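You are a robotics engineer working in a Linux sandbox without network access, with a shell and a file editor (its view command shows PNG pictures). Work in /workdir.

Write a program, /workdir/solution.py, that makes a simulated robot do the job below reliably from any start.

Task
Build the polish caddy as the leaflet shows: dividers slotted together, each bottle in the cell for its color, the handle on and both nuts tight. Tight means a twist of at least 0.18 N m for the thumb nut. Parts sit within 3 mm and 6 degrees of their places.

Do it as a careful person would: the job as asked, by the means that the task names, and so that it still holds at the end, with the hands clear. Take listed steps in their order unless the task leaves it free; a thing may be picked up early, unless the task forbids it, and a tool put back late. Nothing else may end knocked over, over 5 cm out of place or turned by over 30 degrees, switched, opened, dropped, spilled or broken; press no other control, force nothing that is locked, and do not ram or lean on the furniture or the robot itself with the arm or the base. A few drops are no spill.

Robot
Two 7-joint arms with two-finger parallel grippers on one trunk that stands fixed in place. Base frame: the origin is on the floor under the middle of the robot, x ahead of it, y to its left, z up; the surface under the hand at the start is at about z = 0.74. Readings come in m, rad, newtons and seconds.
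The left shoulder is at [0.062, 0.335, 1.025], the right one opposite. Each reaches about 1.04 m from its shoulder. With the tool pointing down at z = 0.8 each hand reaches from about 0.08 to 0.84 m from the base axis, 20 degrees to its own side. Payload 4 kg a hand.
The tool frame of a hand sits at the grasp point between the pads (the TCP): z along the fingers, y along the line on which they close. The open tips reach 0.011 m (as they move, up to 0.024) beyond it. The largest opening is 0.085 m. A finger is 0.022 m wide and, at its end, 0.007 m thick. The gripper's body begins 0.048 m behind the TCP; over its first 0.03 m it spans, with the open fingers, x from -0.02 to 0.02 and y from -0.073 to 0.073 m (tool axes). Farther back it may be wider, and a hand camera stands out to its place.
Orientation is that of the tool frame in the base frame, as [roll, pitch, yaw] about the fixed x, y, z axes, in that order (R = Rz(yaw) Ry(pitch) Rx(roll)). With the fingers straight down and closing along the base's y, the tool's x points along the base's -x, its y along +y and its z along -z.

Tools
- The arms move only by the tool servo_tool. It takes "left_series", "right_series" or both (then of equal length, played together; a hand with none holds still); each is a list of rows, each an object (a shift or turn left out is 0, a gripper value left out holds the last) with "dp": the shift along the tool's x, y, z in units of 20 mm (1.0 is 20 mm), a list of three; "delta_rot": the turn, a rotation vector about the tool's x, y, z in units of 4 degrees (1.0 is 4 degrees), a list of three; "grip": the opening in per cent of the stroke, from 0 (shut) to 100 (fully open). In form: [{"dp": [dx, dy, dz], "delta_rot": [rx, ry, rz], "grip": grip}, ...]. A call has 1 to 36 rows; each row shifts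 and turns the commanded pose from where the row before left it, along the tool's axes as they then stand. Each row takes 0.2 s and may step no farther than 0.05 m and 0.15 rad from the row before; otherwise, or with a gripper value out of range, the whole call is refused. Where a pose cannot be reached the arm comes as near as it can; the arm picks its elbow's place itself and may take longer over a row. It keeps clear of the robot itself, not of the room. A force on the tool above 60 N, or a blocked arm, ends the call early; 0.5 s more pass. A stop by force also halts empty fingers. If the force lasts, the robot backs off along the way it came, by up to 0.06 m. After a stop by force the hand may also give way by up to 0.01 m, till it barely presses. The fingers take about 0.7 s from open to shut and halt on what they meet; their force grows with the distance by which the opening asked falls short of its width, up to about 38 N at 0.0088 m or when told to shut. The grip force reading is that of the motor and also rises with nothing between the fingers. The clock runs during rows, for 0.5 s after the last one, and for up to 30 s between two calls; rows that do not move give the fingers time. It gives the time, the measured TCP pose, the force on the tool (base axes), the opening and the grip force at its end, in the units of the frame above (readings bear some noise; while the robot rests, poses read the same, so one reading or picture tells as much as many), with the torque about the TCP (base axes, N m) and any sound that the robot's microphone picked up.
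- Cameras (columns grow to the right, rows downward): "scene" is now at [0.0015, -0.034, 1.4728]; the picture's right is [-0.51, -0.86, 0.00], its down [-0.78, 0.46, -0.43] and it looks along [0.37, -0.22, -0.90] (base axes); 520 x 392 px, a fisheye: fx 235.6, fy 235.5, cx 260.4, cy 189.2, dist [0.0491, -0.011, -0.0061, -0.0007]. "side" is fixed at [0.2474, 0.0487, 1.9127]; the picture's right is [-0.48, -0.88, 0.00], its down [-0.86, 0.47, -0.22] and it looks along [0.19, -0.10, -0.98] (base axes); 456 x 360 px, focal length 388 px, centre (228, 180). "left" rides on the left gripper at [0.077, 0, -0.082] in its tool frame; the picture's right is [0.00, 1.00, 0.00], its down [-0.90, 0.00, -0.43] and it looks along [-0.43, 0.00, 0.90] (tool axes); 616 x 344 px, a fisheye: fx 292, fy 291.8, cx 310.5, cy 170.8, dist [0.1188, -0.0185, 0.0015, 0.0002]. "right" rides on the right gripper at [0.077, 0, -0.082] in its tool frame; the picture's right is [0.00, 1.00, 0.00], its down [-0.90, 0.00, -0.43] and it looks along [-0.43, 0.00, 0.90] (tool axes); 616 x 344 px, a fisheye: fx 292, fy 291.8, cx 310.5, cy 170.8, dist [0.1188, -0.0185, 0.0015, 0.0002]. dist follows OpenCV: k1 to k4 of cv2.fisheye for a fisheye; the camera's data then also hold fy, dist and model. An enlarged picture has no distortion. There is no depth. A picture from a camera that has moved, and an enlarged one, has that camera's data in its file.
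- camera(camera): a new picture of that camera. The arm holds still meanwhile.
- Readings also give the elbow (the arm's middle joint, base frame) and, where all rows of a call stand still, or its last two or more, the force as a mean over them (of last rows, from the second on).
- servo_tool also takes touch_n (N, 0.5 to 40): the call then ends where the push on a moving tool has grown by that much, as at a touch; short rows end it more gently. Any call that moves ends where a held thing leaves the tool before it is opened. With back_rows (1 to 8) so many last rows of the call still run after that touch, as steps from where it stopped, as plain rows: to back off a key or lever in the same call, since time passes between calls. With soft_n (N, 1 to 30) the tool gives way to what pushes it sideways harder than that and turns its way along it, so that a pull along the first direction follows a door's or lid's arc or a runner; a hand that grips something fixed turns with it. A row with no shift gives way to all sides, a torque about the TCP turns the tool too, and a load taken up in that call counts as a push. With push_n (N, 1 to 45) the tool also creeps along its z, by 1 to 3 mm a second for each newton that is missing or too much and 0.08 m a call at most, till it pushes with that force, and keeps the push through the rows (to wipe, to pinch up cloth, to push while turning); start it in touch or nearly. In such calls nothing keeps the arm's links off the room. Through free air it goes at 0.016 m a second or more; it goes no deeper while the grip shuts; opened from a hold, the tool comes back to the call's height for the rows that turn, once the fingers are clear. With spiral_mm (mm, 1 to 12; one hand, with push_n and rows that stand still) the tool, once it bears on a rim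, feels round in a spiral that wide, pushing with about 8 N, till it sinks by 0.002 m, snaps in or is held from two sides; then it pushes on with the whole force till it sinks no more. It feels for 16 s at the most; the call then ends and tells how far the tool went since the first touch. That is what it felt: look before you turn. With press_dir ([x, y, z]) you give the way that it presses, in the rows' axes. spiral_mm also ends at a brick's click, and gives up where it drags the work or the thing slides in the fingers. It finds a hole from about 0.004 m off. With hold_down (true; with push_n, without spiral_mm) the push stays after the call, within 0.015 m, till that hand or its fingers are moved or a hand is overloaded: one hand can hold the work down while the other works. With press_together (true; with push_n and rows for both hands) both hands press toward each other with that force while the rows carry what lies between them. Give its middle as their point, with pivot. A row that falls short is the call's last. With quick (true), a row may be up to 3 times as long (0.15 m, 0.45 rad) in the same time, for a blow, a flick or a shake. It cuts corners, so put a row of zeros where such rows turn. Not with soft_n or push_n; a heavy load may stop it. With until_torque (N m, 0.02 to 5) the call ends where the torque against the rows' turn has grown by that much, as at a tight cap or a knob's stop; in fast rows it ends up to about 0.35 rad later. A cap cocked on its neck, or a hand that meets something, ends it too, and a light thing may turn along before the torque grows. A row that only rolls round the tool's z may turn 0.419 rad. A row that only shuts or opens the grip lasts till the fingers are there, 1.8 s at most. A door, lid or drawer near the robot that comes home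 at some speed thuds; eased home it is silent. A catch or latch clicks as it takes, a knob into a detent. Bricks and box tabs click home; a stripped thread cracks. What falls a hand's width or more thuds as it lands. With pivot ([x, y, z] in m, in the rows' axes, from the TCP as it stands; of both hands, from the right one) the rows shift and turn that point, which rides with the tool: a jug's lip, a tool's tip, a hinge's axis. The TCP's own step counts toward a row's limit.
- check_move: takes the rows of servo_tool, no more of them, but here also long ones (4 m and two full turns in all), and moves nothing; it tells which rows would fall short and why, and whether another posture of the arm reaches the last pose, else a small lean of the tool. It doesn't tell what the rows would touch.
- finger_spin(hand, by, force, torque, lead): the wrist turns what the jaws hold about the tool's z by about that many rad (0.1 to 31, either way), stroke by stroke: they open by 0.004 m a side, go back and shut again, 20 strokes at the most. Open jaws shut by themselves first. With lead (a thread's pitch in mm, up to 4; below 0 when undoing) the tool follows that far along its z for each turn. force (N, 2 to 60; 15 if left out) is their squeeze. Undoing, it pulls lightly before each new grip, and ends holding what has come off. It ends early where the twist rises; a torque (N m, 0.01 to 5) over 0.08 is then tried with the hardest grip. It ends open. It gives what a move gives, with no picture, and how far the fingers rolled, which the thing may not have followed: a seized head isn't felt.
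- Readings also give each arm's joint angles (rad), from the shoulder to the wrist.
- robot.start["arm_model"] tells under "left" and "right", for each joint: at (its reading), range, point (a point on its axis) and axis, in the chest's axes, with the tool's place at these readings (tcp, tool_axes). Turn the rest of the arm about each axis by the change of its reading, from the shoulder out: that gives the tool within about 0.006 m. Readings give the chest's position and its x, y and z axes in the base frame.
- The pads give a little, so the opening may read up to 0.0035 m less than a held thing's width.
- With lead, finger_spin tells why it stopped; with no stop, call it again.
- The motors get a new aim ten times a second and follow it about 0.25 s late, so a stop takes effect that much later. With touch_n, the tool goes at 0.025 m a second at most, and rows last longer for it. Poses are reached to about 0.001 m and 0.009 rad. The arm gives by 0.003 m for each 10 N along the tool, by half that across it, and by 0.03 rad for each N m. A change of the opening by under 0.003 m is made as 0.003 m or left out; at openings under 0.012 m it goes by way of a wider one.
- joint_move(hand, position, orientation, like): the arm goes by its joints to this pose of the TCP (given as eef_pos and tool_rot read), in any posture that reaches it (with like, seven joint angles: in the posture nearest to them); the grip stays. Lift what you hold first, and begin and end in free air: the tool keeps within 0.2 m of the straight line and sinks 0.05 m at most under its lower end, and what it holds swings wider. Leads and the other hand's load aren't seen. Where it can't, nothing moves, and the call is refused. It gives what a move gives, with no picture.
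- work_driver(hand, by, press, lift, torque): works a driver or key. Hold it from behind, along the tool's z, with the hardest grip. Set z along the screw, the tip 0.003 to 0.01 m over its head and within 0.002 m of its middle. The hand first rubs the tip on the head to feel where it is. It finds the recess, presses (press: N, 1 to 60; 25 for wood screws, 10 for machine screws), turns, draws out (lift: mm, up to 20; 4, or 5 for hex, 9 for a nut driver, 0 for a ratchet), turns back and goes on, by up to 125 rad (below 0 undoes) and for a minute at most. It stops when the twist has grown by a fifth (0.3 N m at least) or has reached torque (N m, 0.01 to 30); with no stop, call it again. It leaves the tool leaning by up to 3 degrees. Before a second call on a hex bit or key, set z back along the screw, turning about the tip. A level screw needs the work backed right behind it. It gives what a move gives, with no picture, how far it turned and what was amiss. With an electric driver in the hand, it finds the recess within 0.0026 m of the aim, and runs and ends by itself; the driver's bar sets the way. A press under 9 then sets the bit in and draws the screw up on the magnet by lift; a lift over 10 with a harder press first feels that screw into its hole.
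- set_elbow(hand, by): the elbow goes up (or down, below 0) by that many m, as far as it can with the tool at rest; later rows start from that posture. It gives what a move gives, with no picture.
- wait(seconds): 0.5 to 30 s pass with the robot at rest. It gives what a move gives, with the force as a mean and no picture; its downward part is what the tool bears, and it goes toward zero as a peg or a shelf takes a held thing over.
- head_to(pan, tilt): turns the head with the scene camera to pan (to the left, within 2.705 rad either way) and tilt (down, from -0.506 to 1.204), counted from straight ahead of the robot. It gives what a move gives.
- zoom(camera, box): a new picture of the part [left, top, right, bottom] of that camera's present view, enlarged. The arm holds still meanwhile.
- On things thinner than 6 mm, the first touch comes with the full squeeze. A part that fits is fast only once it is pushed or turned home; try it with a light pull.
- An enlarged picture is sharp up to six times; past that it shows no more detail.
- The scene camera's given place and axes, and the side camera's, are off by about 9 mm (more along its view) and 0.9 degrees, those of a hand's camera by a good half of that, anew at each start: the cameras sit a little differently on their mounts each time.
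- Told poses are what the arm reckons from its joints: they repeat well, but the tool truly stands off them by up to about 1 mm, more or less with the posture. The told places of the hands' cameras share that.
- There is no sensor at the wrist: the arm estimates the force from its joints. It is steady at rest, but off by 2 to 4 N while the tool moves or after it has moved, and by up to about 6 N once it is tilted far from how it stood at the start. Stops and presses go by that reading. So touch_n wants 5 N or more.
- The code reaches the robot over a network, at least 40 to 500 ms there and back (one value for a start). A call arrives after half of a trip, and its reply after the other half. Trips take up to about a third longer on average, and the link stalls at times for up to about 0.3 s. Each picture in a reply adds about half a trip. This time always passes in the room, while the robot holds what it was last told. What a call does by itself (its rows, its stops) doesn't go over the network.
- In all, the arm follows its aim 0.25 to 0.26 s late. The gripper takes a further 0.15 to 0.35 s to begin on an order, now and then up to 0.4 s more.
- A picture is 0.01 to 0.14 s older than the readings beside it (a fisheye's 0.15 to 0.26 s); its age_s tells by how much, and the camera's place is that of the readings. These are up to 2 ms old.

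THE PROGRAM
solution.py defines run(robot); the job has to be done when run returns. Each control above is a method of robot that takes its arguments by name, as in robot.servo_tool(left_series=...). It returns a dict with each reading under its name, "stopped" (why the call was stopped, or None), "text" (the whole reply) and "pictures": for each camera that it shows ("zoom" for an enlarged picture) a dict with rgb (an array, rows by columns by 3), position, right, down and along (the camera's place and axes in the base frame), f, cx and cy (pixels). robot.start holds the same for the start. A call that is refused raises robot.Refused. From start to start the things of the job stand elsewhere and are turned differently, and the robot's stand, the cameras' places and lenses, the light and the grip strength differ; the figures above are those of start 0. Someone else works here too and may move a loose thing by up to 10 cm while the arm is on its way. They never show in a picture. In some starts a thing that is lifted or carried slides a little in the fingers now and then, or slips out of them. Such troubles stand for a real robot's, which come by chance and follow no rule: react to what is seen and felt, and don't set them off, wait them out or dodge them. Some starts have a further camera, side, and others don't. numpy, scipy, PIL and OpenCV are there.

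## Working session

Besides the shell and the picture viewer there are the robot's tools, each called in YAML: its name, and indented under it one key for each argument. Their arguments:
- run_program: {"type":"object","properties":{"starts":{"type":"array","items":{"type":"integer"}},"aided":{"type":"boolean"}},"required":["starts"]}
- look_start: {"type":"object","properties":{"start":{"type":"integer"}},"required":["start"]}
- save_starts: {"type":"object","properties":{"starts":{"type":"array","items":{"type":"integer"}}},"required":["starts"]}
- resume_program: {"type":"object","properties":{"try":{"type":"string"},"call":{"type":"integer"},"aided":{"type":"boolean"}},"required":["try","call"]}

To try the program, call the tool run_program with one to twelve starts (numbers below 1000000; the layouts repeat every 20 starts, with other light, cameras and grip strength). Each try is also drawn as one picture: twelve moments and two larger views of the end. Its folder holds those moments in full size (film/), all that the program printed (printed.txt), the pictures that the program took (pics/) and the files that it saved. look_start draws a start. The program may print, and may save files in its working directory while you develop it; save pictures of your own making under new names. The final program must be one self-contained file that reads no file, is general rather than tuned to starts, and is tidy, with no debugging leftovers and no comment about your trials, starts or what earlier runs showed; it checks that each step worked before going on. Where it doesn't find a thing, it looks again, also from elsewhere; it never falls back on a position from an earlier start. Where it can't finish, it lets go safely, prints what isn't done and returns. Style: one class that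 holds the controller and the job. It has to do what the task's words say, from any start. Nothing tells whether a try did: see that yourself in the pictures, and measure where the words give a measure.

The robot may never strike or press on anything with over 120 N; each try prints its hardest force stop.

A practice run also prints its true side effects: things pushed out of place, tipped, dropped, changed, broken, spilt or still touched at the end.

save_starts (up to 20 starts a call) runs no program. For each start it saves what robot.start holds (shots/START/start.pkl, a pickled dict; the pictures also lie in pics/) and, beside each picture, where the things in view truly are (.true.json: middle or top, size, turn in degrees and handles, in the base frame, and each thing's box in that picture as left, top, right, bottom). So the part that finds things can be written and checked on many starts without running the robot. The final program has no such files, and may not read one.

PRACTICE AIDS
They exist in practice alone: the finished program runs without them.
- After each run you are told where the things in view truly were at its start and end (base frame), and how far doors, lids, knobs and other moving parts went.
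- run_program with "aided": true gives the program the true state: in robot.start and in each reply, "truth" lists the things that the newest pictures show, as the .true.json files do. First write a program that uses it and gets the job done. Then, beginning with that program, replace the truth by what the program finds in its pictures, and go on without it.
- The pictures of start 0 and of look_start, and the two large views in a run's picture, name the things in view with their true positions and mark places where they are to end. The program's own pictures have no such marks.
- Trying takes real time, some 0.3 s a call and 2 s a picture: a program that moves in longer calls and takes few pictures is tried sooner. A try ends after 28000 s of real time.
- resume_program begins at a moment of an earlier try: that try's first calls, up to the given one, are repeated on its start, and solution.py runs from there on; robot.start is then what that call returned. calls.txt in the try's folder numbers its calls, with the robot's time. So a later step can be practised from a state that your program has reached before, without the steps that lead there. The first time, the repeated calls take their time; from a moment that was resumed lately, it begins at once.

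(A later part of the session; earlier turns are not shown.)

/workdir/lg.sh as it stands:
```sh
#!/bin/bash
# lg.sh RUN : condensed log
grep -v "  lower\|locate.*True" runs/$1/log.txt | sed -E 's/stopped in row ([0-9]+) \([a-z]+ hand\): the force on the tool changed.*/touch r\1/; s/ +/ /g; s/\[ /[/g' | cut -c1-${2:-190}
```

View /workdir/v/a.jpg

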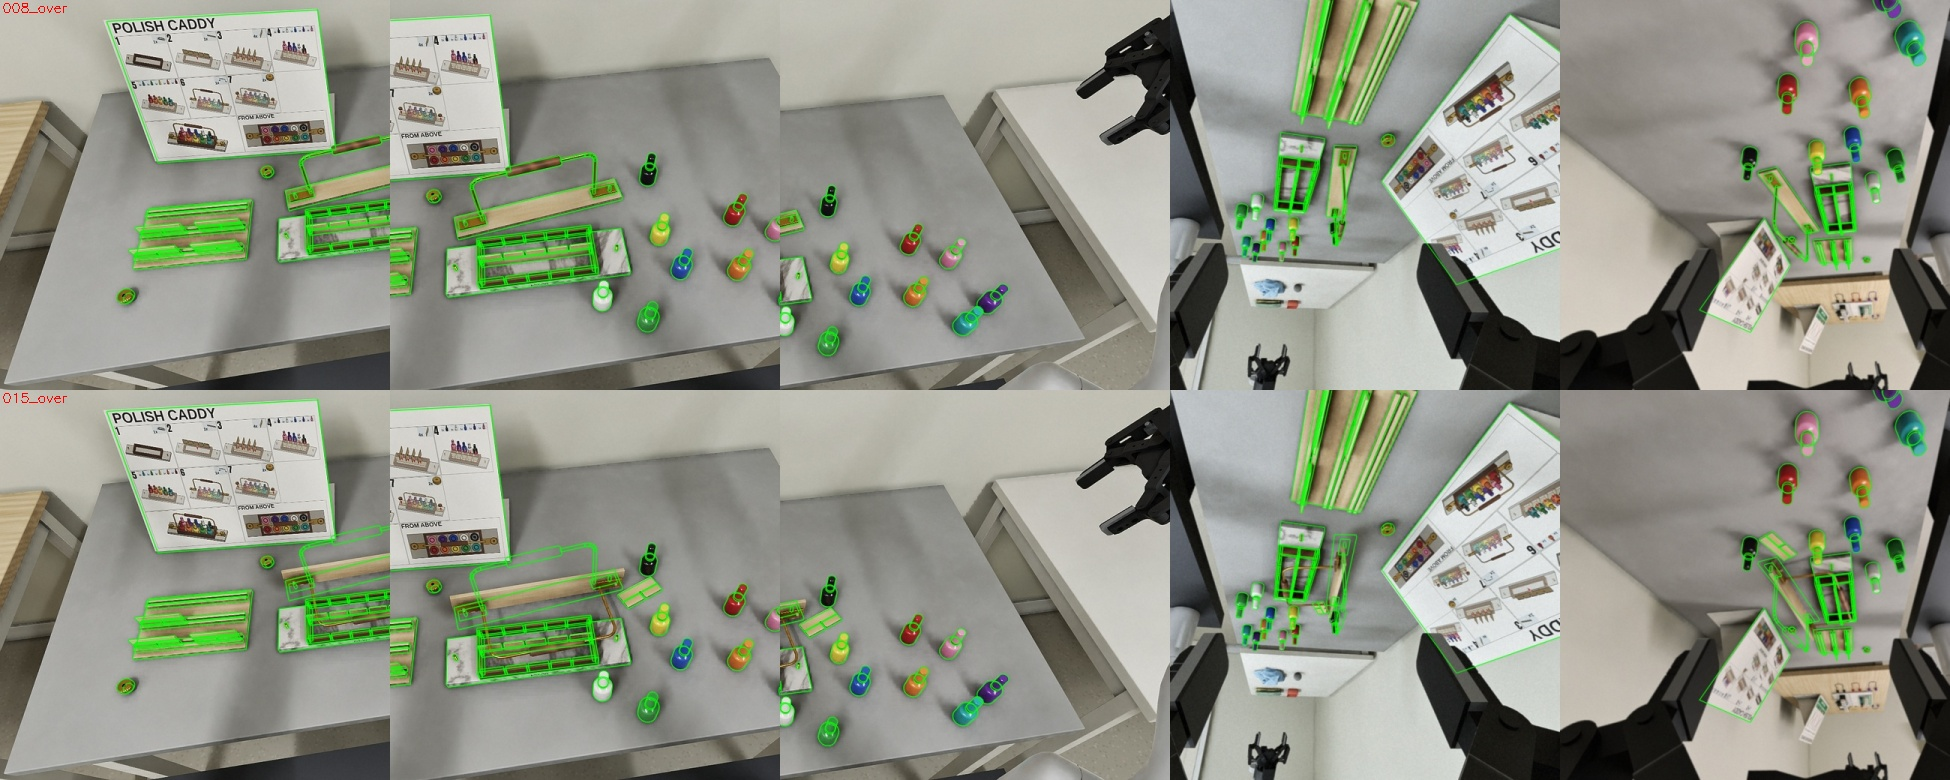

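View /workdir/v/b.jpg

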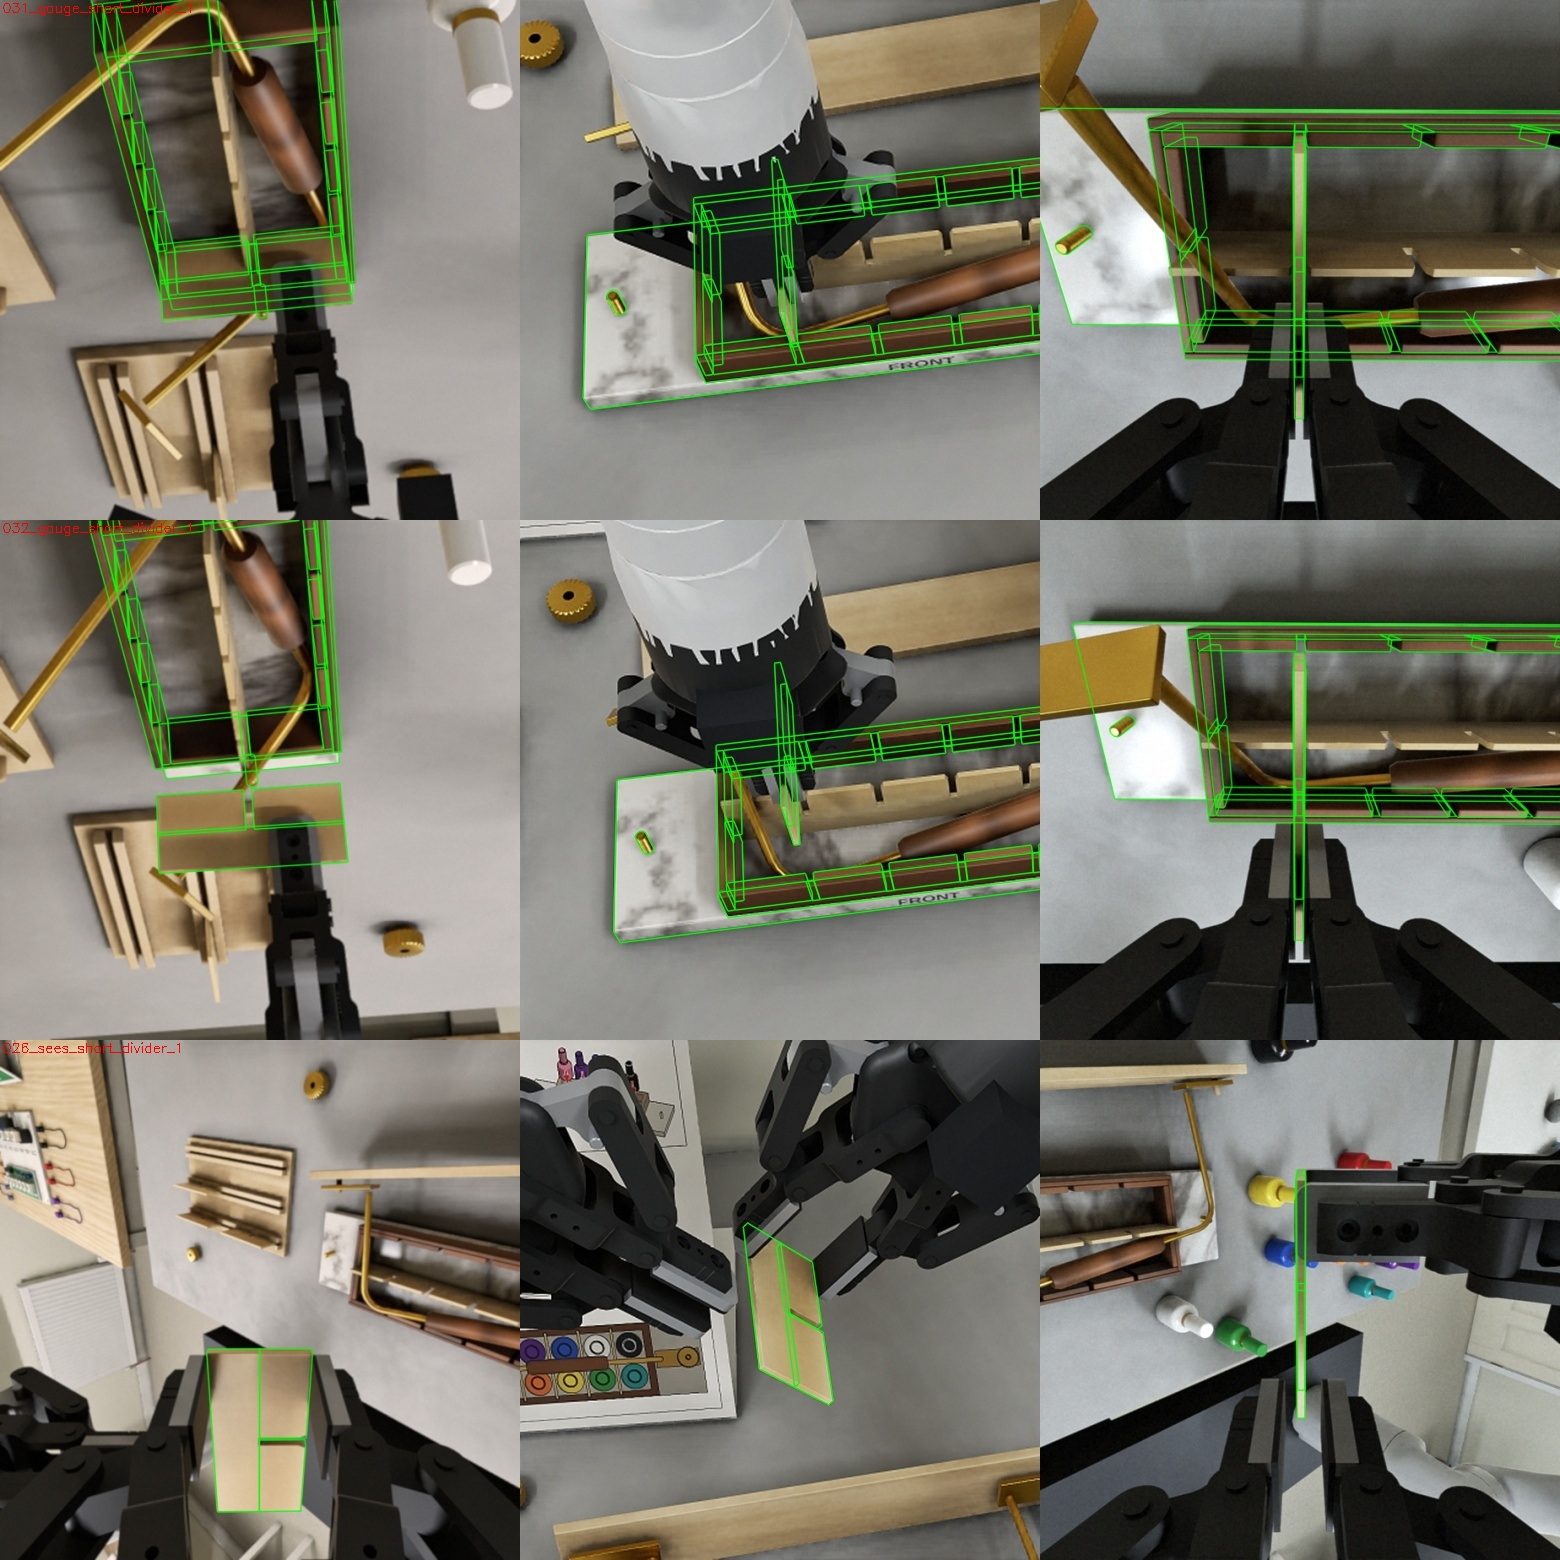

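```bash
cd /workdir && for s in 0 1; do echo "=== $s"; ./lg.sh 027_start$s 150 | grep -v "confirm .* True\|gauge ok\|touch r\|^ rest\|lettering" ; done
```

```text
=== 0
 joint_move right
 joint_move left
calibrate True (364.7,-80.6,-0.0,89.5) [-1.81 3.26 -7.7 0.23 -0.46 0.3 ] [2.33 2.39 2.23 -0.06 -0. -0.22] [2.87 7.37 7.61 0.14 -0.22 -1.09]
SURVEY 89.6 (364.7,-80.6,-0.0,89.5) (563.1,220.3,-0.0,-84.4)
PLAN #51 t90 long divider at (612.6,225.9,8.0,-84.3) left g4/9 w3 lean 0 effort 2.8 
 #61 pick True 0.0029
 #91 insert True height -1.0
 TRUTH 92 long divider [0.365, -0.08, 0.773] -91.0 0
 sits True
DONE long divider
PLAN #106 t200 short divider 1 at (568.7,163.0,8.0,-84.3) left g13/18 w3 lean 0 effort 4.7 
 #116 pick True 0.0029
INJECT short divider 1 table (374.2,289.0,61.4,-84.2)
 TRUTH 122 short divider [0.402, 0.286, 0.741] -67.0 90
 #123 LOST short divider 1 (374.1,289.7,101.8,-84.2)
 [11] #134 inspect (418.3,292.0,3.9,-63.9) -> (383.7,278.3,1.8,112.8) tilt 90 match 0.85 merit 1.62
 [12] #137 inspect (391.2,254.8,39.3,35.3) -> (383.7,278.4,1.8,112.8) tilt 90 match 0.86 merit 1.63
 [13] #140 inspect (568.7,163.0,8.0,-84.3) -> (568.3,183.7,26.2,-82.2) tilt 109 match 0.28 merit 0.40
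 rummage short divider 1 True (383.7,278.4,1.5,112.8) tilt 90 on None 40s
PLAN #140 t250 short divider 1 at (383.7,278.4,1.5,112.8) left g98/18 w38 lean 0 effort 35.6 handover (444.0,14.6,260.8,0.0) tilt 45 4s
 #151 pick True 0.0382
 [17] #159 sees True 0.74/274 [-0.04 -0.97 -0.12 -0.09 0.37 0.31]
 [18] #164 sees True 0.78/267 [0.16 -0.05 0.13 0.1 -0.04 -0.09]
 joint_move left
 #172 pick True 0.0029
PLAN #179 t346 short divider 1 at (405.0,-512.8,326.9,-102.0) right g4/18 w3 lean 30 effort 3.2 
 #206 insert True height 1.5
 TRUTH 207 short divider [0.364, -0.141, 0.773] 179.0 0
 sits True
DONE short divider 1
PLAN #221 t403 short divider 2 at (557.4,279.6,8.0,-84.3) left g13/18 w3 lean 0 effort 4.7 
 #231 pick True 0.0029
INJECT short divider 2 here (563.3,278.7,80.3,-84.5)
 TRUTH 236 short divider [0.584, 0.28, 0.755] -85.0 71
 #238 LOST short divider 2 (563.0,278.3,120.3,-84.4)
 [27] #249 inspect (606.7,280.6,23.2,102.5) -> (568.7,279.1,13.2,96.0) tilt 77 match 0.76 merit 0.96
 [28] #252 inspect (561.1,226.2,20.3,-86.0) -> (568.1,278.3,9.5,97.5) tilt 71 match 0.76 merit 0.98
 [29] #255 inspect (557.4,279.6,8.0,-84.3) -> (566.9,278.5,8.9,-84.2) tilt 71 match 0.94 merit 1.13
 rummage short divider 2 True (566.9,278.5,8.9,-84.2) tilt 71 on rack 37s
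PLAN #255 t452 short divider 2 at (566.9,278.5,8.9,-84.2) NONE
 #255 DOUBT
 [31] #263 inspect (521.1,178.7,43.3,88.8) -> (529.1,203.1,23.1,152.6) tilt 59 match 0.39 merit 0.34
 [32] #266 inspect (567.0,226.3,20.0,-114.1) -> (569.2,230.3,14.7,-109.3) tilt 44 match 0.40 merit 0.35
 [33] #269 inspect (566.9,278.5,8.9,-84.2) -> (567.0,278.5,8.8,-84.2) tilt 71 match 0.95 merit 0.92
 rummage short divider 2 True (567.0,278.5,8.8,-84.2) tilt 71 on rack 37s
PLAN #269 t452 short divider 2 at (567.0,278.5,8.8,-84.2) NONE
 #269 DOUBT
 [35] #277 inspect (519.0,178.2,44.4,-84.1) -> (529.7,210.9,47.7,-64.3) tilt 138 match 0.45 merit 0.43
 [36] #280 inspect (515.6,241.6,44.6,87.9) -> (506.1,217.8,46.5,-81.3) tilt 149 match 0.55 merit 0.51
 [37] #283 inspect (567.0,278.5,8.8,-84.2) -> (567.0,278.5,8.7,-84.2) tilt 71 match 0.95 merit 0.91
 rummage short divider 2 True (567.0,278.5,8.7,-84.2) tilt 71 on rack 38s
PLAN #283 t452 short divider 2 at (567.0,278.5,8.7,-84.2) NONE
 #283 DOUBT
 [39] #291 inspect (519.0,178.2,44.4,-84.1) -> (517.7,178.1,39.8,-83.4) tilt 154 match 0.40 merit 0.35
 [40] #294 inspect (511.9,239.1,47.5,86.2) -> (557.4,208.2,4.9,-75.6) tilt 33 match 0.48 merit 0.37
 [41] #297 inspect (567.0,278.5,8.7,-84.2) -> (567.0,278.5,8.7,-84.2) tilt 71 match 0.95 merit 0.91
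 rummage short divider 2 True (567.0,278.5,8.7,-84.2) tilt 71 on rack 38s
PLAN #297 t452 short divider 2 at (567.0,278.5,8.7,-84.2) NONE
 #297 DOUBT
 [43] #305 inspect (519.4,180.6,44.3,-85.6) -> (537.1,182.7,39.8,100.7) tilt 142 match 0.49 merit 0.43
 [44] #308 inspect (569.3,237.9,20.1,-103.5) -> (560.1,227.7,49.4,-91.3) tilt 152 match 0.50 merit 0.48
 [45] #311 inspect (567.0,278.5,8.7,-84.2) -> (567.0,278.5,8.7,-84.2) tilt 71 match 0.95 merit 0.91
 rummage short divider 2 True (567.0,278.5,8.7,-84.2) tilt 71 on rack 46s
PLAN #311 t452 short divider 2 at (567.0,278.5,8.7,-84.2) NONE
 #311 DOUBT
 [47] #319 inspect (519.7,193.1,45.1,-87.1) -> (532.2,206.3,43.1,95.7) tilt 143 match 0.43 merit 0.32
 [48] #322 inspect (572.4,230.1,16.3,-109.0) -> (571.4,229.1,13.6,-108.2) tilt 42 match 0.42 merit 0.38
 [49] #325 inspect (567.0,278.5,8.7,-84.2) -> (567.0,278.5,8.7,-84.2) tilt 71 match 0.95 merit 0.91
 rummage short divider 2 True (567.0,278.5,8.7,-84.2) tilt 71 on rack 45s
PLAN #325 t452 short divider 2 at (567.0,278.5,8.7,-84.2) NONE
 #325 DOUBT
 [51] #333 inspect (519.4,180.6,44.3,-85.6) -> (517.5,178.6,43.3,-82.6) tilt 158 match 0.42 merit 0.40
 [52] #336 inspect (568.6,227.3,19.0,-115.2) -> (485.6,164.2,64.8,-106.8) tilt 133 match 0.46 merit 0.45
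 [53] #339 inspect (567.0,278.5,8.7,-84.2) -> (567.0,278.5,8.7,-84.2) tilt 71 match 0.95 merit 0.91
 rummage short divider 2 True (567.0,278.5,8.7,-84.2) tilt 71 on rack 44s
PLAN #339 t452 short divider 2 at (567.0,278.5,8.7,-84.2) NONE
 #339 DOUBT
 [55] #347 inspect (519.0,178.2,44.4,-84.1) -> (517.7,178.4,39.2,-82.8) tilt 153 match 0.45 merit 0.39
 [56] #350 inspect (569.3,237.9,20.1,-103.5) -> (568.2,238.2,20.1,-101.3) tilt 43 match 0.41 merit 0.39
 [57] #353 inspect (567.0,278.5,8.7,-84.2) -> (567.0,278.5,8.7,-84.2) tilt 71 match 0.95 merit 0.92
 rummage short divider 2 True (567.0,278.5,8.7,-84.2) tilt 71 on rack 41s
PLAN #353 t452 short divider 2 at (567.0,278.5,8.7,-84.2) NONE
 #353 DOUBT
 [59] #361 inspect (519.4,180.6,44.3,-85.6) -> (553.6,224.2,7.4,103.4) tilt 33 match 0.49 merit 0.44
 [60] #364 inspect (576.9,229.6,14.5,79.9) -> (574.6,228.8,10.9,81.1) tilt 42 match 0.41 merit 0.33
 [61] #367 inspect (567.0,278.5,8.7,-84.2) -> (567.0,278.5,8.7,-84.2) tilt 71 match 0.95 merit 0.91
 rummage short divider 2 True (567.0,278.5,8.7,-84.2) tilt 71 on rack 51s
PLAN #367 t452 short divider 2 at (567.0,278.5,8.7,-84.2) NONE
 #367 DOUBT
 [63] #375 inspect (519.4,180.6,44.3,-85.6) -> (517.6,177.3,42.1,-82.0) tilt 158 match 0.35 merit 0.32
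 [64] #378 inspect (569.3,237.9,20.1,-103.5) -> (568.1,238.0,20.2,-101.3) tilt 43 match 0.40 merit 0.38
 [65] #381 inspect (567.0,278.5,8.7,-84.2) -> (567.0,278.5,8.7,-84.2) tilt 71 match 0.95 merit 0.91
 rummage short divider 2 True (567.0,278.5,8.7,-84.2) tilt 71 on rack 48s
PLAN #381 t452 short divider 2 at (567.0,278.5,8.7,-84.2) NONE
 #381 DOUBT
 [67] #389 inspect (519.0,178.2,44.4,-84.1) -> (522.1,201.4,21.4,-89.8) tilt 29 match 0.53 merit 0.49
 [68] #392 inspect (569.3,237.9,20.1,-103.5) -> (568.3,237.9,19.9,-101.5) tilt 43 match 0.40 merit 0.38
 [69] #395 inspect (567.0,278.5,8.7,-84.2) -> (567.0,278.5,8.7,-84.2) tilt 71 match 0.95 merit 0.92
 rummage short divider 2 True (567.0,278.5,8.7,-84.2) tilt 71 on rack 52s
PLAN #395 t452 short divider 2 at (567.0,278.5,8.7,-84.2) NONE
 #395 DOUBT
GAVEUP short divider 2 the short divider 2 does not go into its place
PLAN #400 t452 white bottle at (463.7,-120.6,0.0,-1.8) right g3/9 w17 lean 0 effort 2.7 
 #410 pick True 0.0166
INJECT white bottle here (444.5,-115.2,59.7,36.3)
 TRUTH 416 gel polish bottle [0.457, -0.116, 0.778] 128.0 0
 #417 LOST white bottle (445.5,-115.4,99.0,36.2)
 [74] #428 inspect (455.2,-102.9,72.7,69.4) -> (456.3,-116.5,0.9,-148.5) tilt 0 match 0.77 merit 0.83
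 [75] #431 inspect (425.5,-105.6,112.7,-91.4) -> (456.4,-116.6,1.1,-135.7) tilt 0 match 0.78 merit 0.83
 [76] #434 inspect (463.7,-120.6,0.0,-1.8) -> (456.4,-116.4,0.9,-6.6) tilt 0 match 0.78 merit 0.82
 rummage white bottle True (456.3,-116.7,0.0,68.6) tilt 0 on None 54s
PLAN #434 t853 white bottle at (456.3,-116.7,0.0,68.6) right g3/9 w17 lean 0 effort 2.7 
 #444 pick True 0.0166
 #462 insert True height 0.2
 TRUTH 463 gel polish bottle [0.345, -0.04, 0.792] 146.0 0
 sits True
DONE white bottle
PLAN #476 t947 yellow bottle at (297.8,-571.0,-0.0,28.9) right g3/9 w17 lean 0 effort 2.7 
 #486 pick True 0.0166
INJECT yellow bottle here (299.9,-552.2,58.1,-40.2)
 TRUTH 491 gel polish bottle [0.301, -0.514, 0.757] 0.0 90
 #493 LOST yellow bottle (299.7,-551.8,97.7,-40.2)
 [86] #504 inspect (301.4,-549.5,15.0,19.8) -> (301.0,-553.4,16.2,1.3) tilt 90 match 0.90 merit 1.26
 [87] #507 inspect (230.7,-554.0,20.0,33.4) -> (301.1,-553.6,16.2,0.4) tilt 90 match 0.90 merit 1.26
 [88] #510 inspect (297.8,-571.0,-0.0,28.9) -> (301.2,-553.4,16.3,1.7) tilt 90 match 0.89 merit 1.24
 rummage yellow bottle True (301.1,-553.6,16.5,-90.2) tilt 90 on None 39s
PLAN #510 t990 yellow bottle at (301.1,-553.6,16.5,-90.2) right g13/9 w33 lean 0 effort 23.1 stop (655.0,-510.0,16.5,-28.9) tilt 90 17s
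 #521 pick True 0.0328
 TRUTH 527 gel polish bottle [0.617, -0.514, 0.756] 90.0 90
 [92] #540 inspect (654.6,-513.6,15.2,-92.4) -> (655.6,-513.6,16.9,-90.1) tilt 90 match 0.90 merit 1.46
 [93] #543 inspect (614.0,-549.6,20.6,76.3) -> (655.7,-513.5,16.9,90.3) tilt 90 match 0.89 merit 1.45
 [94] #546 inspect (301.1,-553.6,16.5,-90.2) -> (191.7,-447.3,64.1,115.8) tilt 145 match 0.00 merit -0.07
 rummage yellow bottle True (655.6,-513.6,16.5,0.0) tilt 90 on None 48s
PLAN #546 t1068 yellow bottle at (655.6,-513.6,16.5,0.0) right g0/9 w17 lean 45 effort 10.4 
 #557 pick True 0.0166
 #576 insert True height 0.6
 TRUTH 577 gel polish bottle [0.386, -0.08, 0.792] 118.0 0
 sits True
DONE yellow bottle
PLAN #590 t1163 nut 1 at (422.4,183.0,-0.0,9.1) left g0/1 w26 lean 15 effort 3.6 
 #601 pick True 0.0263
INJECT nut 1 here (416.9,183.6,63.9,-32.8)
 #608 LOST nut 1 (416.9,183.3,104.8,-32.8)
 [104] #619 inspect (378.9,212.2,-0.5,77.4) -> (377.0,211.5,16.8,138.8) tilt 179 match 0.74 merit 1.23
 [105] #622 inspect (420.5,217.6,8.7,57.0) -> (377.2,211.6,16.6,-120.3) tilt 178 match 0.74 merit 1.23
 [106] #625 inspect (422.4,183.0,-0.0,9.1) -> (377.0,211.3,16.7,3.5) tilt 178 match 0.76 merit 1.24
 rummage nut 1 True (376.8,211.6,16.0,119.1) tilt 180 on None 32s
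PLAN #625 t1211 nut 1 at (376.8,211.6,16.0,119.1) left g3/1 w26 lean 45 effort 44.7 stop (347.1,297.1,13.3,16.1) tilt 90 6s
 #636 pick True 0.0259
 [110] #655 inspect (345.3,291.0,5.8,124.8) -> (345.8,297.0,13.6,136.2) tilt 89 match 0.91 merit 1.40
 [111] #658 inspect (376.8,211.6,16.0,119.1) -> (345.7,296.9,13.7,-43.2) tilt 89 match 0.90 merit 1.37
 rummage nut 1 True (345.8,297.0,13.3,70.2) tilt 90 on None 21s
PLAN #658 t1284 nut 1 at (345.8,297.0,13.3,70.2) right g1/1 w26 lean 45 effort 24.0 stop (460.0,-510.0,0.0,-90.0) tilt 0 5s
 #669 pick True 0.0259
 joint_move right
 [115] #689 inspect (466.7,-510.9,2.3,-99.7) -> (460.7,-511.3,0.8,-105.8) tilt 5 match 0.54 merit 0.74
 [116] #692 inspect (403.2,-497.7,16.3,115.4) -> (460.6,-511.4,0.8,-154.0) tilt 4 match 0.52 merit 0.71
 [117] #695 inspect (345.8,297.0,13.3,70.2) -> (389.6,319.5,13.4,-90.6) tilt 91 match 0.00 merit -0.24
 rummage nut 1 True (459.9,-511.5,0.0,13.4) tilt 0 on None 24s
PLAN #695 t1363 nut 1 at (459.9,-511.5,0.0,13.4) right g0/1 w26 lean 15 effort 3.6 
 #706 pick True 0.0266
 #727 insert True height 6.0
 sits False
PLAN #742 t1454 nut 1 at (366.1,69.4,24.5,89.5) left g0/1 w26 lean 15 effort 3.6 
 sits False
PLAN #765 t1496 nut 1 at (366.2,69.4,24.5,89.5) left g0/1 w26 lean 15 effort 3.6 
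 sits False
PLAN #788 t1540 nut 1 at (366.2,69.4,24.5,89.5) left g0/1 w26 lean 15 effort 3.6 
 sits False
PLAN #811 t1584 nut 1 at (366.3,69.4,24.5,89.5) left g0/1 w26 lean 15 effort 3.6 
 sits False
PLAN #834 t1627 nut 1 at (366.3,69.4,24.5,89.5) left g0/1 w26 lean 15 effort 3.6 
 sits False
PLAN #857 t1670 nut 1 at (366.3,69.4,24.5,89.5) left g0/1 w26 lean 15 effort 3.6 
 sits False
PLAN #880 t1714 nut 1 at (366.4,69.4,24.5,89.5) left g0/1 w26 lean 15 effort 3.6 
 sits False
PLAN #903 t1758 nut 1 at (366.4,69.5,24.5,89.5) left g0/1 w26 lean 15 effort 3.6 
 sits False
GAVEUP nut 1 the nut 1 does not go into its place
PLAN #926 t1801 nut 2 at (524.0,-67.3,-0.0,11.9) right g0/1 w26 lean 15 effort 4.0 
 #937 pick True 0.0266
INJECT nut 2 here (523.1,-74.2,69.3,138.3)
 #944 LOST nut 2 (522.3,-73.9,108.6,138.4)
 [159] #957 inspect (573.9,-83.0,7.3,140.4) -> (573.3,-81.6,4.7,146.9) tilt 43 match 0.59 merit 0.99
 [160] #960 inspect (524.0,-67.3,-0.0,11.9) -> (560.5,-79.1,20.9,-41.5) tilt 148 match 0.69 merit 1.01
 rummage nut 2 True (560.5,-79.1,20.9,-4.7) tilt 148 on None 29s
PLAN #960 t1860 nut 2 at (560.5,-79.1,20.9,-4.7) left g4/1 w26 lean 32 effort 74.1 stop (420.0,170.0,16.0,160.0) tilt 180 11s
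 #971 pick True 0.0266
 [164] #990 inspect (420.5,169.8,-0.6,-62.5) -> (419.5,169.6,16.4,110.3) tilt 178 match 0.77 merit 1.29
 [165] #993 inspect (370.2,182.8,17.0,-104.8) -> (419.5,169.9,16.4,-18.5) tilt 179 match 0.73 merit 1.24
 [166] #996 inspect (560.5,-79.1,20.9,-4.7) -> (639.1,-73.5,16.8,-74.0) tilt 128 match 0.02 merit -0.19
 rummage nut 2 True (419.5,169.9,16.0,84.7) tilt 180 on None 37s
PLAN #996 t1935 nut 2 at (419.5,169.9,16.0,84.7) left g3/1 w26 lean 45 effort 44.6 stop (347.1,297.1,13.3,16.1) tilt 90 8s
 #1007 pick True 0.0266
 joint_move left
 [170] #1028 inspect (345.1,291.5,4.6,134.7) -> (346.2,296.7,13.3,138.0) tilt 90 match 0.92 merit 1.45
 [171] #1031 inspect (419.5,169.9,16.0,84.7) -> (359.7,123.5,8.8,88.0) tilt 67 match 0.00 merit -0.16
 rummage nut 2 True (346.2,296.7,13.3,73.9) tilt 90 on None 24s
PLAN #1031 t2022 nut 2 at (346.2,296.7,13.3,73.9) right g1/1 w26 lean 45 effort 24.1 stop (460.0,-510.0,0.0,-90.0) tilt 0 6s
 #1042 pick True 0.0259
 joint_move right
 [175] #1062 inspect (469.0,-510.7,3.6,-108.6) -> (460.4,-511.6,0.6,-167.6) tilt 3 match 0.53 merit 0.73
 [176] #1065 inspect (401.3,-487.8,14.2,-96.9) -> (451.8,-511.2,19.6,139.9) tilt 134 match 0.46 merit 0.65
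 [177] #1068 inspect (346.2,296.7,13.3,73.9) -> (390.2,319.1,13.4,-90.6) tilt 91 match 0.00 merit -0.24
 rummage nut 2 True (459.9,-511.5,0.0,-9.2) tilt 0 on None 32s
PLAN #1068 t2115 nut 2 at (459.9,-511.5,0.0,-9.2) right g0/1 w26 lean 15 effort 3.7 
 #1079 pick True 0.0266
 #1098 insert True height 7.5
 sits False
PLAN #1113 t2208 nut 2 at (363.1,-230.6,24.5,89.3) right g0/1 w26 lean 15 effort 3.7 
 sits False
PLAN #1136 t2251 nut 2 at (362.8,-230.7,24.5,89.3) right g0/1 w26 lean 15 effort 3.7 
 sits False
PLAN #1159 t2294 nut 2 at (363.1,-230.5,24.5,89.3) right g0/1 w26 lean 15 effort 3.7 
 sits False
PLAN #1182 t2338 nut 2 at (363.1,-230.7,24.5,89.3) right g0/1 w26 lean 15 effort 3.7 
 sits False
PLAN #1205 t2381 nut 2 at (363.1,-230.6,24.5,89.3) right g0/1 w26 lean 15 effort 3.7 
 sits False
PLAN #1228 t2424 nut 2 at (363.0,-230.6,24.5,89.3) right g0/1 w26 lean 15 effort 3.7 
 sits False
PLAN #1251 t2467 nut 2 at (363.1,-230.6,24.5,89.3) right g0/1 w26 lean 15 effort 3.7 
 sits False
GAVEUP nut 2 the nut 2 does not go into its place
END 2508.4 1268 2595.573103427887
=== 1
calibrate True (522.3,-3.9,0.0,92.6) [2.69 -1.42 9.62 0.07 -0.38 -0.21] [1.3 2.04 -0.1 -0.35 0.12 -0.14] [7.42 1.74 4.93 0.14 0.33 0.12]
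SURVEY 73.3 (522.3,-3.9,0.0,-87.4) (518.5,319.2,-0.0,-89.5)
PLAN #50 t73 long divider at (568.9,319.9,8.0,-89.4) left g4/9 w3 lean 0 effort 2.9 
 #60 pick True 0.0029
 #84 insert True height 0.2
 TRUTH 85 long divider [0.523, -0.004, 0.773] -87.0 0
 sits True
DONE long divider
PLAN #99 t151 short divider 1 at (518.8,260.4,8.0,-89.6) left g4/18 w3 lean 0 effort 4.7 
 #109 pick True 0.0029
 TRAVEL left False [-116.52 46.1 -35.14 0.17 0.06 -0.11] [67. 76. -13. 3. 13. 101. 22.]
INJECT short divider 1 table (333.2,-352.8,95.2,-89.7)
 TRUTH 114 short divider [0.332, -0.351, 0.759] -89.0 1
 #116 LOST short divider 1 (331.7,-351.2,114.6,-89.7)
 [11] #129 inspect (333.5,-354.1,-0.5,90.5) -> (332.7,-351.2,-0.3,91.2) tilt 1 match 0.71 merit 0.97
 [12] #132 inspect (525.6,272.3,28.2,96.2) -> (525.7,275.1,24.2,85.7) tilt 111 match 0.46 merit 0.54
 [13] #135 inspect (518.8,260.4,8.0,-89.6) -> (522.6,260.8,-1.2,-89.6) tilt 15 match 0.79 merit 0.57
 rummage short divider 1 True (332.5,-351.1,0.0,91.2) tilt 0 on None 30s
PLAN #135 t200 short divider 1 at (332.5,-351.1,0.0,91.2) right g4/18 w3 lean 0 effort 4.8 
 #145 pick True 0.0029
 #175 insert True height 0.9
 TRUTH 176 short divider [0.52, 0.056, 0.773] 3.0 0
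 sits True
DONE short divider 1
PLAN #190 t278 short divider 2 at (518.1,376.7,8.0,-89.6) left g4/18 w3 lean 0 effort 4.8 
 #200 pick True 0.0029
INJECT short divider 2 base (533.6,20.8,95.1,2.8)
 TRUTH 205 short divider [0.53, 0.013, 0.804] -174.0 30
 #206 LOST short divider 2 (533.2,20.2,134.6,2.8)
 [24] #218 inspect (518.5,15.9,46.8,-168.1) -> (520.9,12.9,47.6,6.3) tilt 30 match 0.75 merit 1.07
 [25] #221 inspect (555.5,363.6,11.3,98.5) -> (518.5,357.5,21.5,90.8) tilt 105 match 0.70 merit 0.87
 [26] #224 inspect (518.1,376.7,8.0,-89.6) -> (518.5,353.4,21.4,-89.7) tilt 104 match 0.69 merit 0.85
 rummage short divider 2 True (520.9,12.9,47.6,6.3) tilt 30 on base 43s
PLAN #224 t315 short divider 2 at (520.9,12.9,47.6,6.3) right g6/18 w3 lean 11 effort 7.8 
 #234 pick True 0.0029
 #264 insert True height 0.2
 TRUTH 265 short divider [0.521, 0.016, 0.773] -177.0 0
 sits True
DONE short divider 2
PLAN #279 t395 purple bottle at (587.1,-391.4,-0.0,13.8) right g3/9 w17 lean 0 effort 2.8 
 #289 pick True 0.0165
INJECT purple bottle here (595.7,-407.5,69.9,3.9)
 TRUTH 294 gel polish bottle [0.618, -0.44, 0.757] -144.0 90
 #296 LOST purple bottle (595.7,-406.9,109.4,4.4)
 [37] #307 inspect (595.9,-408.4,18.2,50.1) -> (595.3,-409.0,17.5,35.9) tilt 90 match 0.79 merit 1.17
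 [38] #310 inspect (504.4,-385.1,11.2,86.3) -> (595.6,-408.9,16.7,36.1) tilt 90 match 0.78 merit 1.11
 [39] #313 inspect (587.1,-391.4,-0.0,13.8) -> (595.6,-408.9,16.9,-144.2) tilt 90 match 0.76 merit 1.15
 rummage purple bottle True (595.3,-409.0,16.5,-110.6) tilt 90 on None 29s
PLAN #313 t432 purple bottle at (595.3,-409.0,16.5,-110.6) right g19/9 w33 lean 0 effort 23.2 stop (315.3,-365.3,16.5,-45.0) tilt 90 7s
 #324 pick True 0.0325
 TRUTH 330 gel polish bottle [0.342, -0.394, 0.757] -135.0 90
 [43] #343 inspect (312.6,-365.7,18.8,-128.6) -> (314.0,-366.6,16.1,-135.0) tilt 90 match 0.69 merit 1.13
 [44] #346 inspect (395.5,-396.9,7.7,51.2) -> (314.2,-366.6,16.7,-135.1) tilt 90 match 0.71 merit 1.16
 [45] #349 inspect (595.3,-409.0,16.5,-110.6) -> (690.4,-470.4,50.7,103.8) tilt 130 match 0.00 merit -0.13
 rummage purple bottle True (314.2,-366.6,16.5,-42.6) tilt 90 on None 39s
PLAN #349 t493 purple bottle at (314.2,-366.6,16.5,-42.6) right g8/9 w17 lean 40 effort 10.5 
 #360 pick True 0.0165
 #378 insert True height 1.9
 TRUTH 379 gel polish bottle [0.539, 0.036, 0.792] 0.0 0
 sits True
DONE purple bottle
PLAN #392 t562 yellow bottle at (423.6,-176.7,-0.0,-4.6) right g3/9 w17 lean 0 effort 2.7 
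 #402 pick True 0.0165
INJECT yellow bottle here (440.5,-187.8,62.9,32.7)
 TRUTH 407 gel polish bottle [0.477, -0.214, 0.757] -97.0 90
 TRUTH 408 gel polish bottle [0.474, -0.242, 0.757] -97.0 90
 #409 LOST yellow bottle (439.9,-187.3,103.2,32.7)
 [55] #420 inspect (436.6,-236.0,18.6,-113.2) -> (435.4,-237.0,16.8,-97.4) tilt 90 match 0.86 merit 1.42
 [56] #423 inspect (413.9,-226.0,87.5,-11.7) -> (435.5,-237.0,16.6,-97.7) tilt 90 match 0.83 merit 1.40
 [57] #426 inspect (423.6,-176.7,-0.0,-4.6) -> (435.4,-237.1,16.7,-97.5) tilt 90 match 0.84 merit 1.39
 rummage yellow bottle True (435.4,-237.0,16.5,-5.5) tilt 90 on None 42s
PLAN #426 t601 yellow bottle at (435.4,-237.0,16.5,-5.5) right g16/9 w17 lean 0 effort 23.1 stop (315.3,-365.3,16.5,-45.0) tilt 90 9s
 #437 pick True 0.0165
 [61] #456 inspect (312.2,-367.5,16.7,-144.2) -> (312.4,-368.6,16.6,-134.5) tilt 90 match 0.89 merit 1.49
 [62] #459 inspect (297.0,-377.1,25.8,159.2) -> (312.3,-368.7,16.8,-134.6) tilt 90 match 0.88 merit 1.42
 [63] #462 inspect (435.4,-237.0,16.5,-5.5) -> (293.9,-185.6,68.5,151.2) tilt 153 match 0.00 merit -0.03
 rummage yellow bottle True (312.4,-368.6,16.5,125.8) tilt 90 on None 38s
PLAN #462 t666 yellow bottle at (312.4,-368.6,16.5,125.8) right g8/9 w17 lean 40 effort 10.5 
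 #473 pick True 0.0165
 #491 insert True height 0.8
 TRUTH 492 gel polish bottle [0.502, -0.005, 0.792] 4.0 0
 sits True
DONE yellow bottle
PLAN #505 t737 nut 1 at (392.7,103.4,-0.0,-13.3) right g0/1 w26 lean 15 effort 3.8 
 #516 pick True 0.0264
INJECT nut 1 here (387.9,105.8,78.8,2.5)
 #523 LOST nut 1 (387.5,105.6,118.8,2.5)
 [73] #535 inspect (323.0,100.7,-0.6,85.3) -> (321.0,100.6,16.3,-136.9) tilt 177 match 0.79 merit 1.22
 [74] #538 inspect (285.9,88.2,76.4,2.0) -> (321.5,100.1,16.2,-9.4) tilt 179 match 0.79 merit 1.23
 [75] #541 inspect (392.7,103.4,-0.0,-13.3) -> (321.7,99.9,16.2,133.4) tilt 177 match 0.71 merit 1.15
 rummage nut 1 True (321.3,100.2,16.0,149.6) tilt 180 on None 40s
PLAN #541 t778 nut 1 at (321.3,100.2,16.0,149.6) right g3/1 w26 lean 45 effort 44.6 stop (332.9,-517.1,13.3,-163.9) tilt 90 14s
 #552 pick True 0.0264
 joint_move right
 [79] #572 inspect (333.0,-515.4,11.0,-64.1) -> (333.0,-519.2,13.7,-51.8) tilt 96 match 0.75 merit 0.93
 [80] #575 inspect (389.6,-544.7,18.1,-136.1) -> (333.7,-517.7,13.5,-48.4) tilt 84 match 0.68 merit 0.85
 [81] #578 inspect (321.3,100.2,16.0,149.6) -> (358.2,72.4,9.3,96.1) tilt 68 match 0.00 merit -0.14
 rummage nut 1 True (332.9,-519.2,13.3,22.0) tilt 90 on None 46s
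PLAN #578 t854 nut 1 at (332.9,-519.2,13.3,22.0) right g5/1 w26 lean 45 effort 24.2 stop (500.0,-510.0,0.0,-40.0) tilt 0 14s
 #589 pick True 0.0261
 joint_move right
 [85] #609 inspect (505.6,-505.2,3.3,-131.9) -> (499.2,-514.1,1.4,-128.6) tilt 26 match 0.62 merit 0.95
 [86] #612 inspect (332.9,-519.2,13.3,22.0) -> (349.7,-511.4,17.9,132.7) tilt 121 match 0.00 merit -0.13
 rummage nut 1 True (499.2,-514.1,1.4,-99.0) tilt 26 on None 37s
PLAN #612 t929 nut 1 at (499.2,-514.1,1.4,-99.0) right g0/1 w26 lean 12 effort 3.7 
 #623 pick True 0.0264
 [90] #630 gauge FAIL base 0.89/661 [0.23 -0.9 0.11 -0.02] body 0.19/85 [-1.09 -0.37 -0.06 -0. -0.06 0.01] rel [-0.25 -0.02 53.06 -0.25 0.06 -0.19]
 #630 insert False height 53.3
 [91] #635 gauge FAIL base 0.89/662 [0.25 -0.89 0.15 -0.02] body 0.21/84 [-1.26 -0.18 -0.04 -0.01 -0.05 0.01] rel [-0.25 -0.02 53.08 -0.25 0.05 -0.18]
 #635 insert False height 53.4
 [92] #640 gauge FAIL base 0.90/661 [0.22 -0.95 0.06 0.01] body 0.27/86 [-1.87 -0.16 0.03 0. -0.02 -0.01] rel [0.23 -0.21 52.62 -0.26 0.07 -0.22]
 #640 insert False height 52.8
 [93] #645 gauge FAIL base 0.90/661 [0.23 -0.94 0.04 0. ] body 0.27/86 [-1.86 -0.17 0.02 0.01 -0.03 -0.02] rel [0.24 -0.21 52.62 -0.25 0.07 -0.21]
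 #645 insert False height 52.8
 [94] #650 gauge FAIL base 0.89/661 [0.2 -0.96 0.07 0.01] body 0.27/86 [-1.86 -0.16 0.02 0.01 -0.03 -0.02] rel [0.22 -0.21 52.6 -0.25 0.07 -0.22]
 #650 insert False height 52.8
 [95] #655 gauge FAIL base 0.89/660 [0.19 -0.97 0.08 0.02] body 0.28/86 [-1.87 -0.2 0.04 -0. -0.02 -0.01] rel [0.2 -0.21 52.6 -0.25 0.07 -0.22]
 #655 insert False height 52.8
 [96] #660 gauge FAIL base 0.90/660 [0.19 -0.99 0.08 0.02] body 0.29/86 [-1.85 -0.14 -0.03 0.04 -0.04 -0.02] rel [0.2 -0.21 52.6 -0.26 0.07 -0.23]
 #660 insert False height 52.8
PLAN #668 t997 nut 1 at (405.3,-505.6,345.8,-101.6) right g0/1 w26 lean 29 effort 2.0 
 [98] #674 gauge FAIL base 0.89/660 [0.72 -0.53 -0.03 0.04] body 0.22/84 [-1.83 -0.11 -0. 0.01 -0.03 -0.02] rel [0.46 -1.16 52.93 0.06 0.02 -0.14]
 #674 insert False height 53.0
 [99] #679 gauge FAIL base 0.89/660 [0.75 -0.57 -0.04 0.05] body 0.24/85 [-1.72 0.05 -0.02 0.01 -0.05 -0.02] rel [0.48 -1.16 53.04 0.04 0.02 -0.15]
 #679 insert False height 53.1
 [100] #684 gauge FAIL base 0.89/660 [0.74 -0.57 -0.02 0.05] body 0.24/84 [-1.68 0.02 -0.03 0.01 -0.04 -0.02] rel [0.47 -1.16 53.02 0.04 0.02 -0.15]
 #684 insert False height 53.1
 [101] #689 gauge FAIL base 0.89/660 [0.74 -0.57 -0.02 0.05] body 0.23/85 [-1.74 -0. -0.03 0.02 -0.05 -0.02] rel [0.47 -1.15 53.02 0.04 0.02 -0.15]
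 #689 insert False height 53.1
 [102] #694 gauge FAIL base 0.89/663 [0.73 -0.9 0.08 0.05] body 0.28/87 [-1.85 -0.15 -0.02 0.04 -0.04 -0.02] rel [0.47 -1.16 51.9 0.03 0.01 -0.15]
 #694 insert False height 52.1
 [103] #699 gauge FAIL base 0.89/662 [0.83 -0.98 0.2 0.05] body 0.20/85 [-1.09 -0.25 -0.04 0. -0.03 0.01] rel [0.35 -1.13 53.45 0.03 0. -0.15]
 #699 insert False height 53.8
 [104] #704 gauge FAIL base 0.89/661 [0.58 -0.81 -0.03 0.06] body 0.24/87 [-1.77 -0.05 -0.02 0.03 -0.04 -0.02] rel [0.32 -1.16 52.32 0.04 0.02 -0.16]
 #704 insert False height 52.4
 ASIDE
PLAN #712 t1036 nut 1 at (403.4,-504.9,347.2,-101.8) right g0/1 w26 lean 29 effort 201.8 stop (380.0,-150.0,0.0,30.0) tilt 0 9s
 [106] #730 inspect (378.6,-150.0,3.8,147.4) -> (372.8,-149.5,0.3,-101.1) tilt 4 match 0.88 merit 1.33
 [107] #733 inspect (499.5,-24.7,45.1,-64.3) -> (503.5,-36.2,50.5,41.7) tilt 100 match 0.09 merit 0.24
 [108] #736 inspect (403.4,-504.9,347.2,-101.8) -> (354.7,-538.8,395.1,-95.8) tilt 42 match 0.00 merit -1.00
 rummage nut 1 True (372.4,-150.0,0.0,50.2) tilt 0 on None 53s
PLAN #736 t1068 nut 1 at (372.4,-150.0,0.0,50.2) right g0/1 w26 lean 15 effort 3.8 
 #747 pick True 0.0267
 #766 insert True height 7.1
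 sits False
PLAN #781 t1144 nut 1 at (529.8,-153.6,24.5,-87.5) right g0/1 w26 lean 15 effort 3.8 
 sits False
PLAN #804 t1179 nut 1 at (529.8,-153.7,24.5,-87.5) right g0/1 w26 lean 15 effort 3.8 
 sits False
PLAN #827 t1213 nut 1 at (529.8,-153.6,24.5,-87.5) right g0/1 w26 lean 15 effort 3.8 
 sits False
PLAN #850 t1247 nut 1 at (529.9,-153.6,24.5,-87.5) right g0/1 w26 lean 15 effort 3.8 
 sits False
PLAN #873 t1280 nut 1 at (529.8,-153.8,24.5,-87.5) right g0/1 w26 lean 15 effort 3.8 
 sits False
GAVEUP nut 1 the nut 1 does not go into its place
PLAN #896 t1314 nut 2 at (411.7,303.9,0.0,4.4) left g0/1 w26 lean 15 effort 3.7 
 #907 pick True 0.0267
INJECT nut 2 here (410.8,296.8,70.2,-7.9)
 #914 LOST nut 2 (410.8,297.1,110.4,-8.2)
 [138] #925 inspect (416.6,350.4,0.4,89.4) -> (414.2,345.0,16.6,29.7) tilt 169 match 0.62 merit 1.07
 [139] #928 inspect (411.7,303.9,0.0,4.4) -> (414.3,346.8,16.6,95.8) tilt 177 match 0.66 merit 1.10
 rummage nut 2 True (414.3,347.3,16.0,92.4) tilt 180 on None 20s
PLAN #928 t1349 nut 2 at (414.3,347.3,16.0,92.4) right g3/1 w26 lean 45 effort 44.5 stop (347.1,-397.1,13.3,-73.9) tilt 90 7s
 #939 pick True 0.0264
 [143] #958 inspect (347.0,-391.2,6.6,-136.6) -> (346.5,-397.4,14.5,42.4) tilt 91 match 0.86 merit 1.30
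 [144] #961 inspect (274.8,-386.8,12.0,-77.5) -> (346.5,-397.4,14.3,43.3) tilt 91 match 0.85 merit 1.22
 [145] #964 inspect (414.3,347.3,16.0,92.4) -> (377.5,423.3,18.1,-83.8) tilt 121 match 0.00 merit -0.14
 rummage nut 2 True (346.5,-397.4,13.3,-51.5) tilt 90 on None 23s
PLAN #964 t1408 nut 2 at (346.5,-397.4,13.3,-51.5) left g1/1 w26 lean 45 effort 24.1 stop (340.0,290.0,0.0,-50.0) tilt 0 5s
 #975 pick True 0.0264
 [149] #994 inspect (347.9,290.1,3.1,111.7) -> (340.6,289.3,0.3,139.8) tilt 2 match 0.82 merit 1.17
 [150] #997 inspect (346.5,-397.4,13.3,-51.5) -> (424.1,-368.2,18.3,-106.6) tilt 120 match 0.00 merit -0.14
 rummage nut 2 True (340.4,289.5,0.0,-44.5) tilt 0 on None 18s
PLAN #997 t1475 nut 2 at (340.4,289.5,0.0,-44.5) left g0/1 w26 lean 15 effort 3.7 
 #1008 pick True 0.0267
 #1027 insert True height 7.0
 sits False
PLAN #1042 t1539 nut 2 at (516.2,146.1,24.5,-87.5) left g0/1 w26 lean 15 effort 3.7 
 sits False
PLAN #1065 t1573 nut 2 at (516.5,146.1,24.5,-87.4) left g0/1 w26 lean 15 effort 3.7 
 sits False
PLAN #1088 t1608 nut 2 at (516.6,146.2,24.5,-87.5) left g0/1 w26 lean 15 effort 3.7 
 sits False
PLAN #1111 t1642 nut 2 at (516.4,146.1,24.5,-87.5) left g0/1 w26 lean 15 effort 3.7 
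 sits False
PLAN #1134 t1676 nut 2 at (516.7,146.2,24.5,-87.5) left g0/1 w26 lean 15 effort 3.7 
 sits False
PLAN #1157 t1711 nut 2 at (516.6,146.2,24.5,-87.5) left g0/1 w26 lean 15 effort 3.7 
 sits False
PLAN #1180 t1746 nut 2 at (516.6,146.1,24.5,-87.5) left g0/1 w26 lean 15 effort 3.7 
 sits False
PLAN #1203 t1780 nut 2 at (516.7,146.0,24.5,-87.5) left g0/1 w26 lean 15 effort 3.7 
 sits False
GAVEUP nut 2 the nut 2 does not go into its place
END 1812.8 1220 1986.599841594696
```

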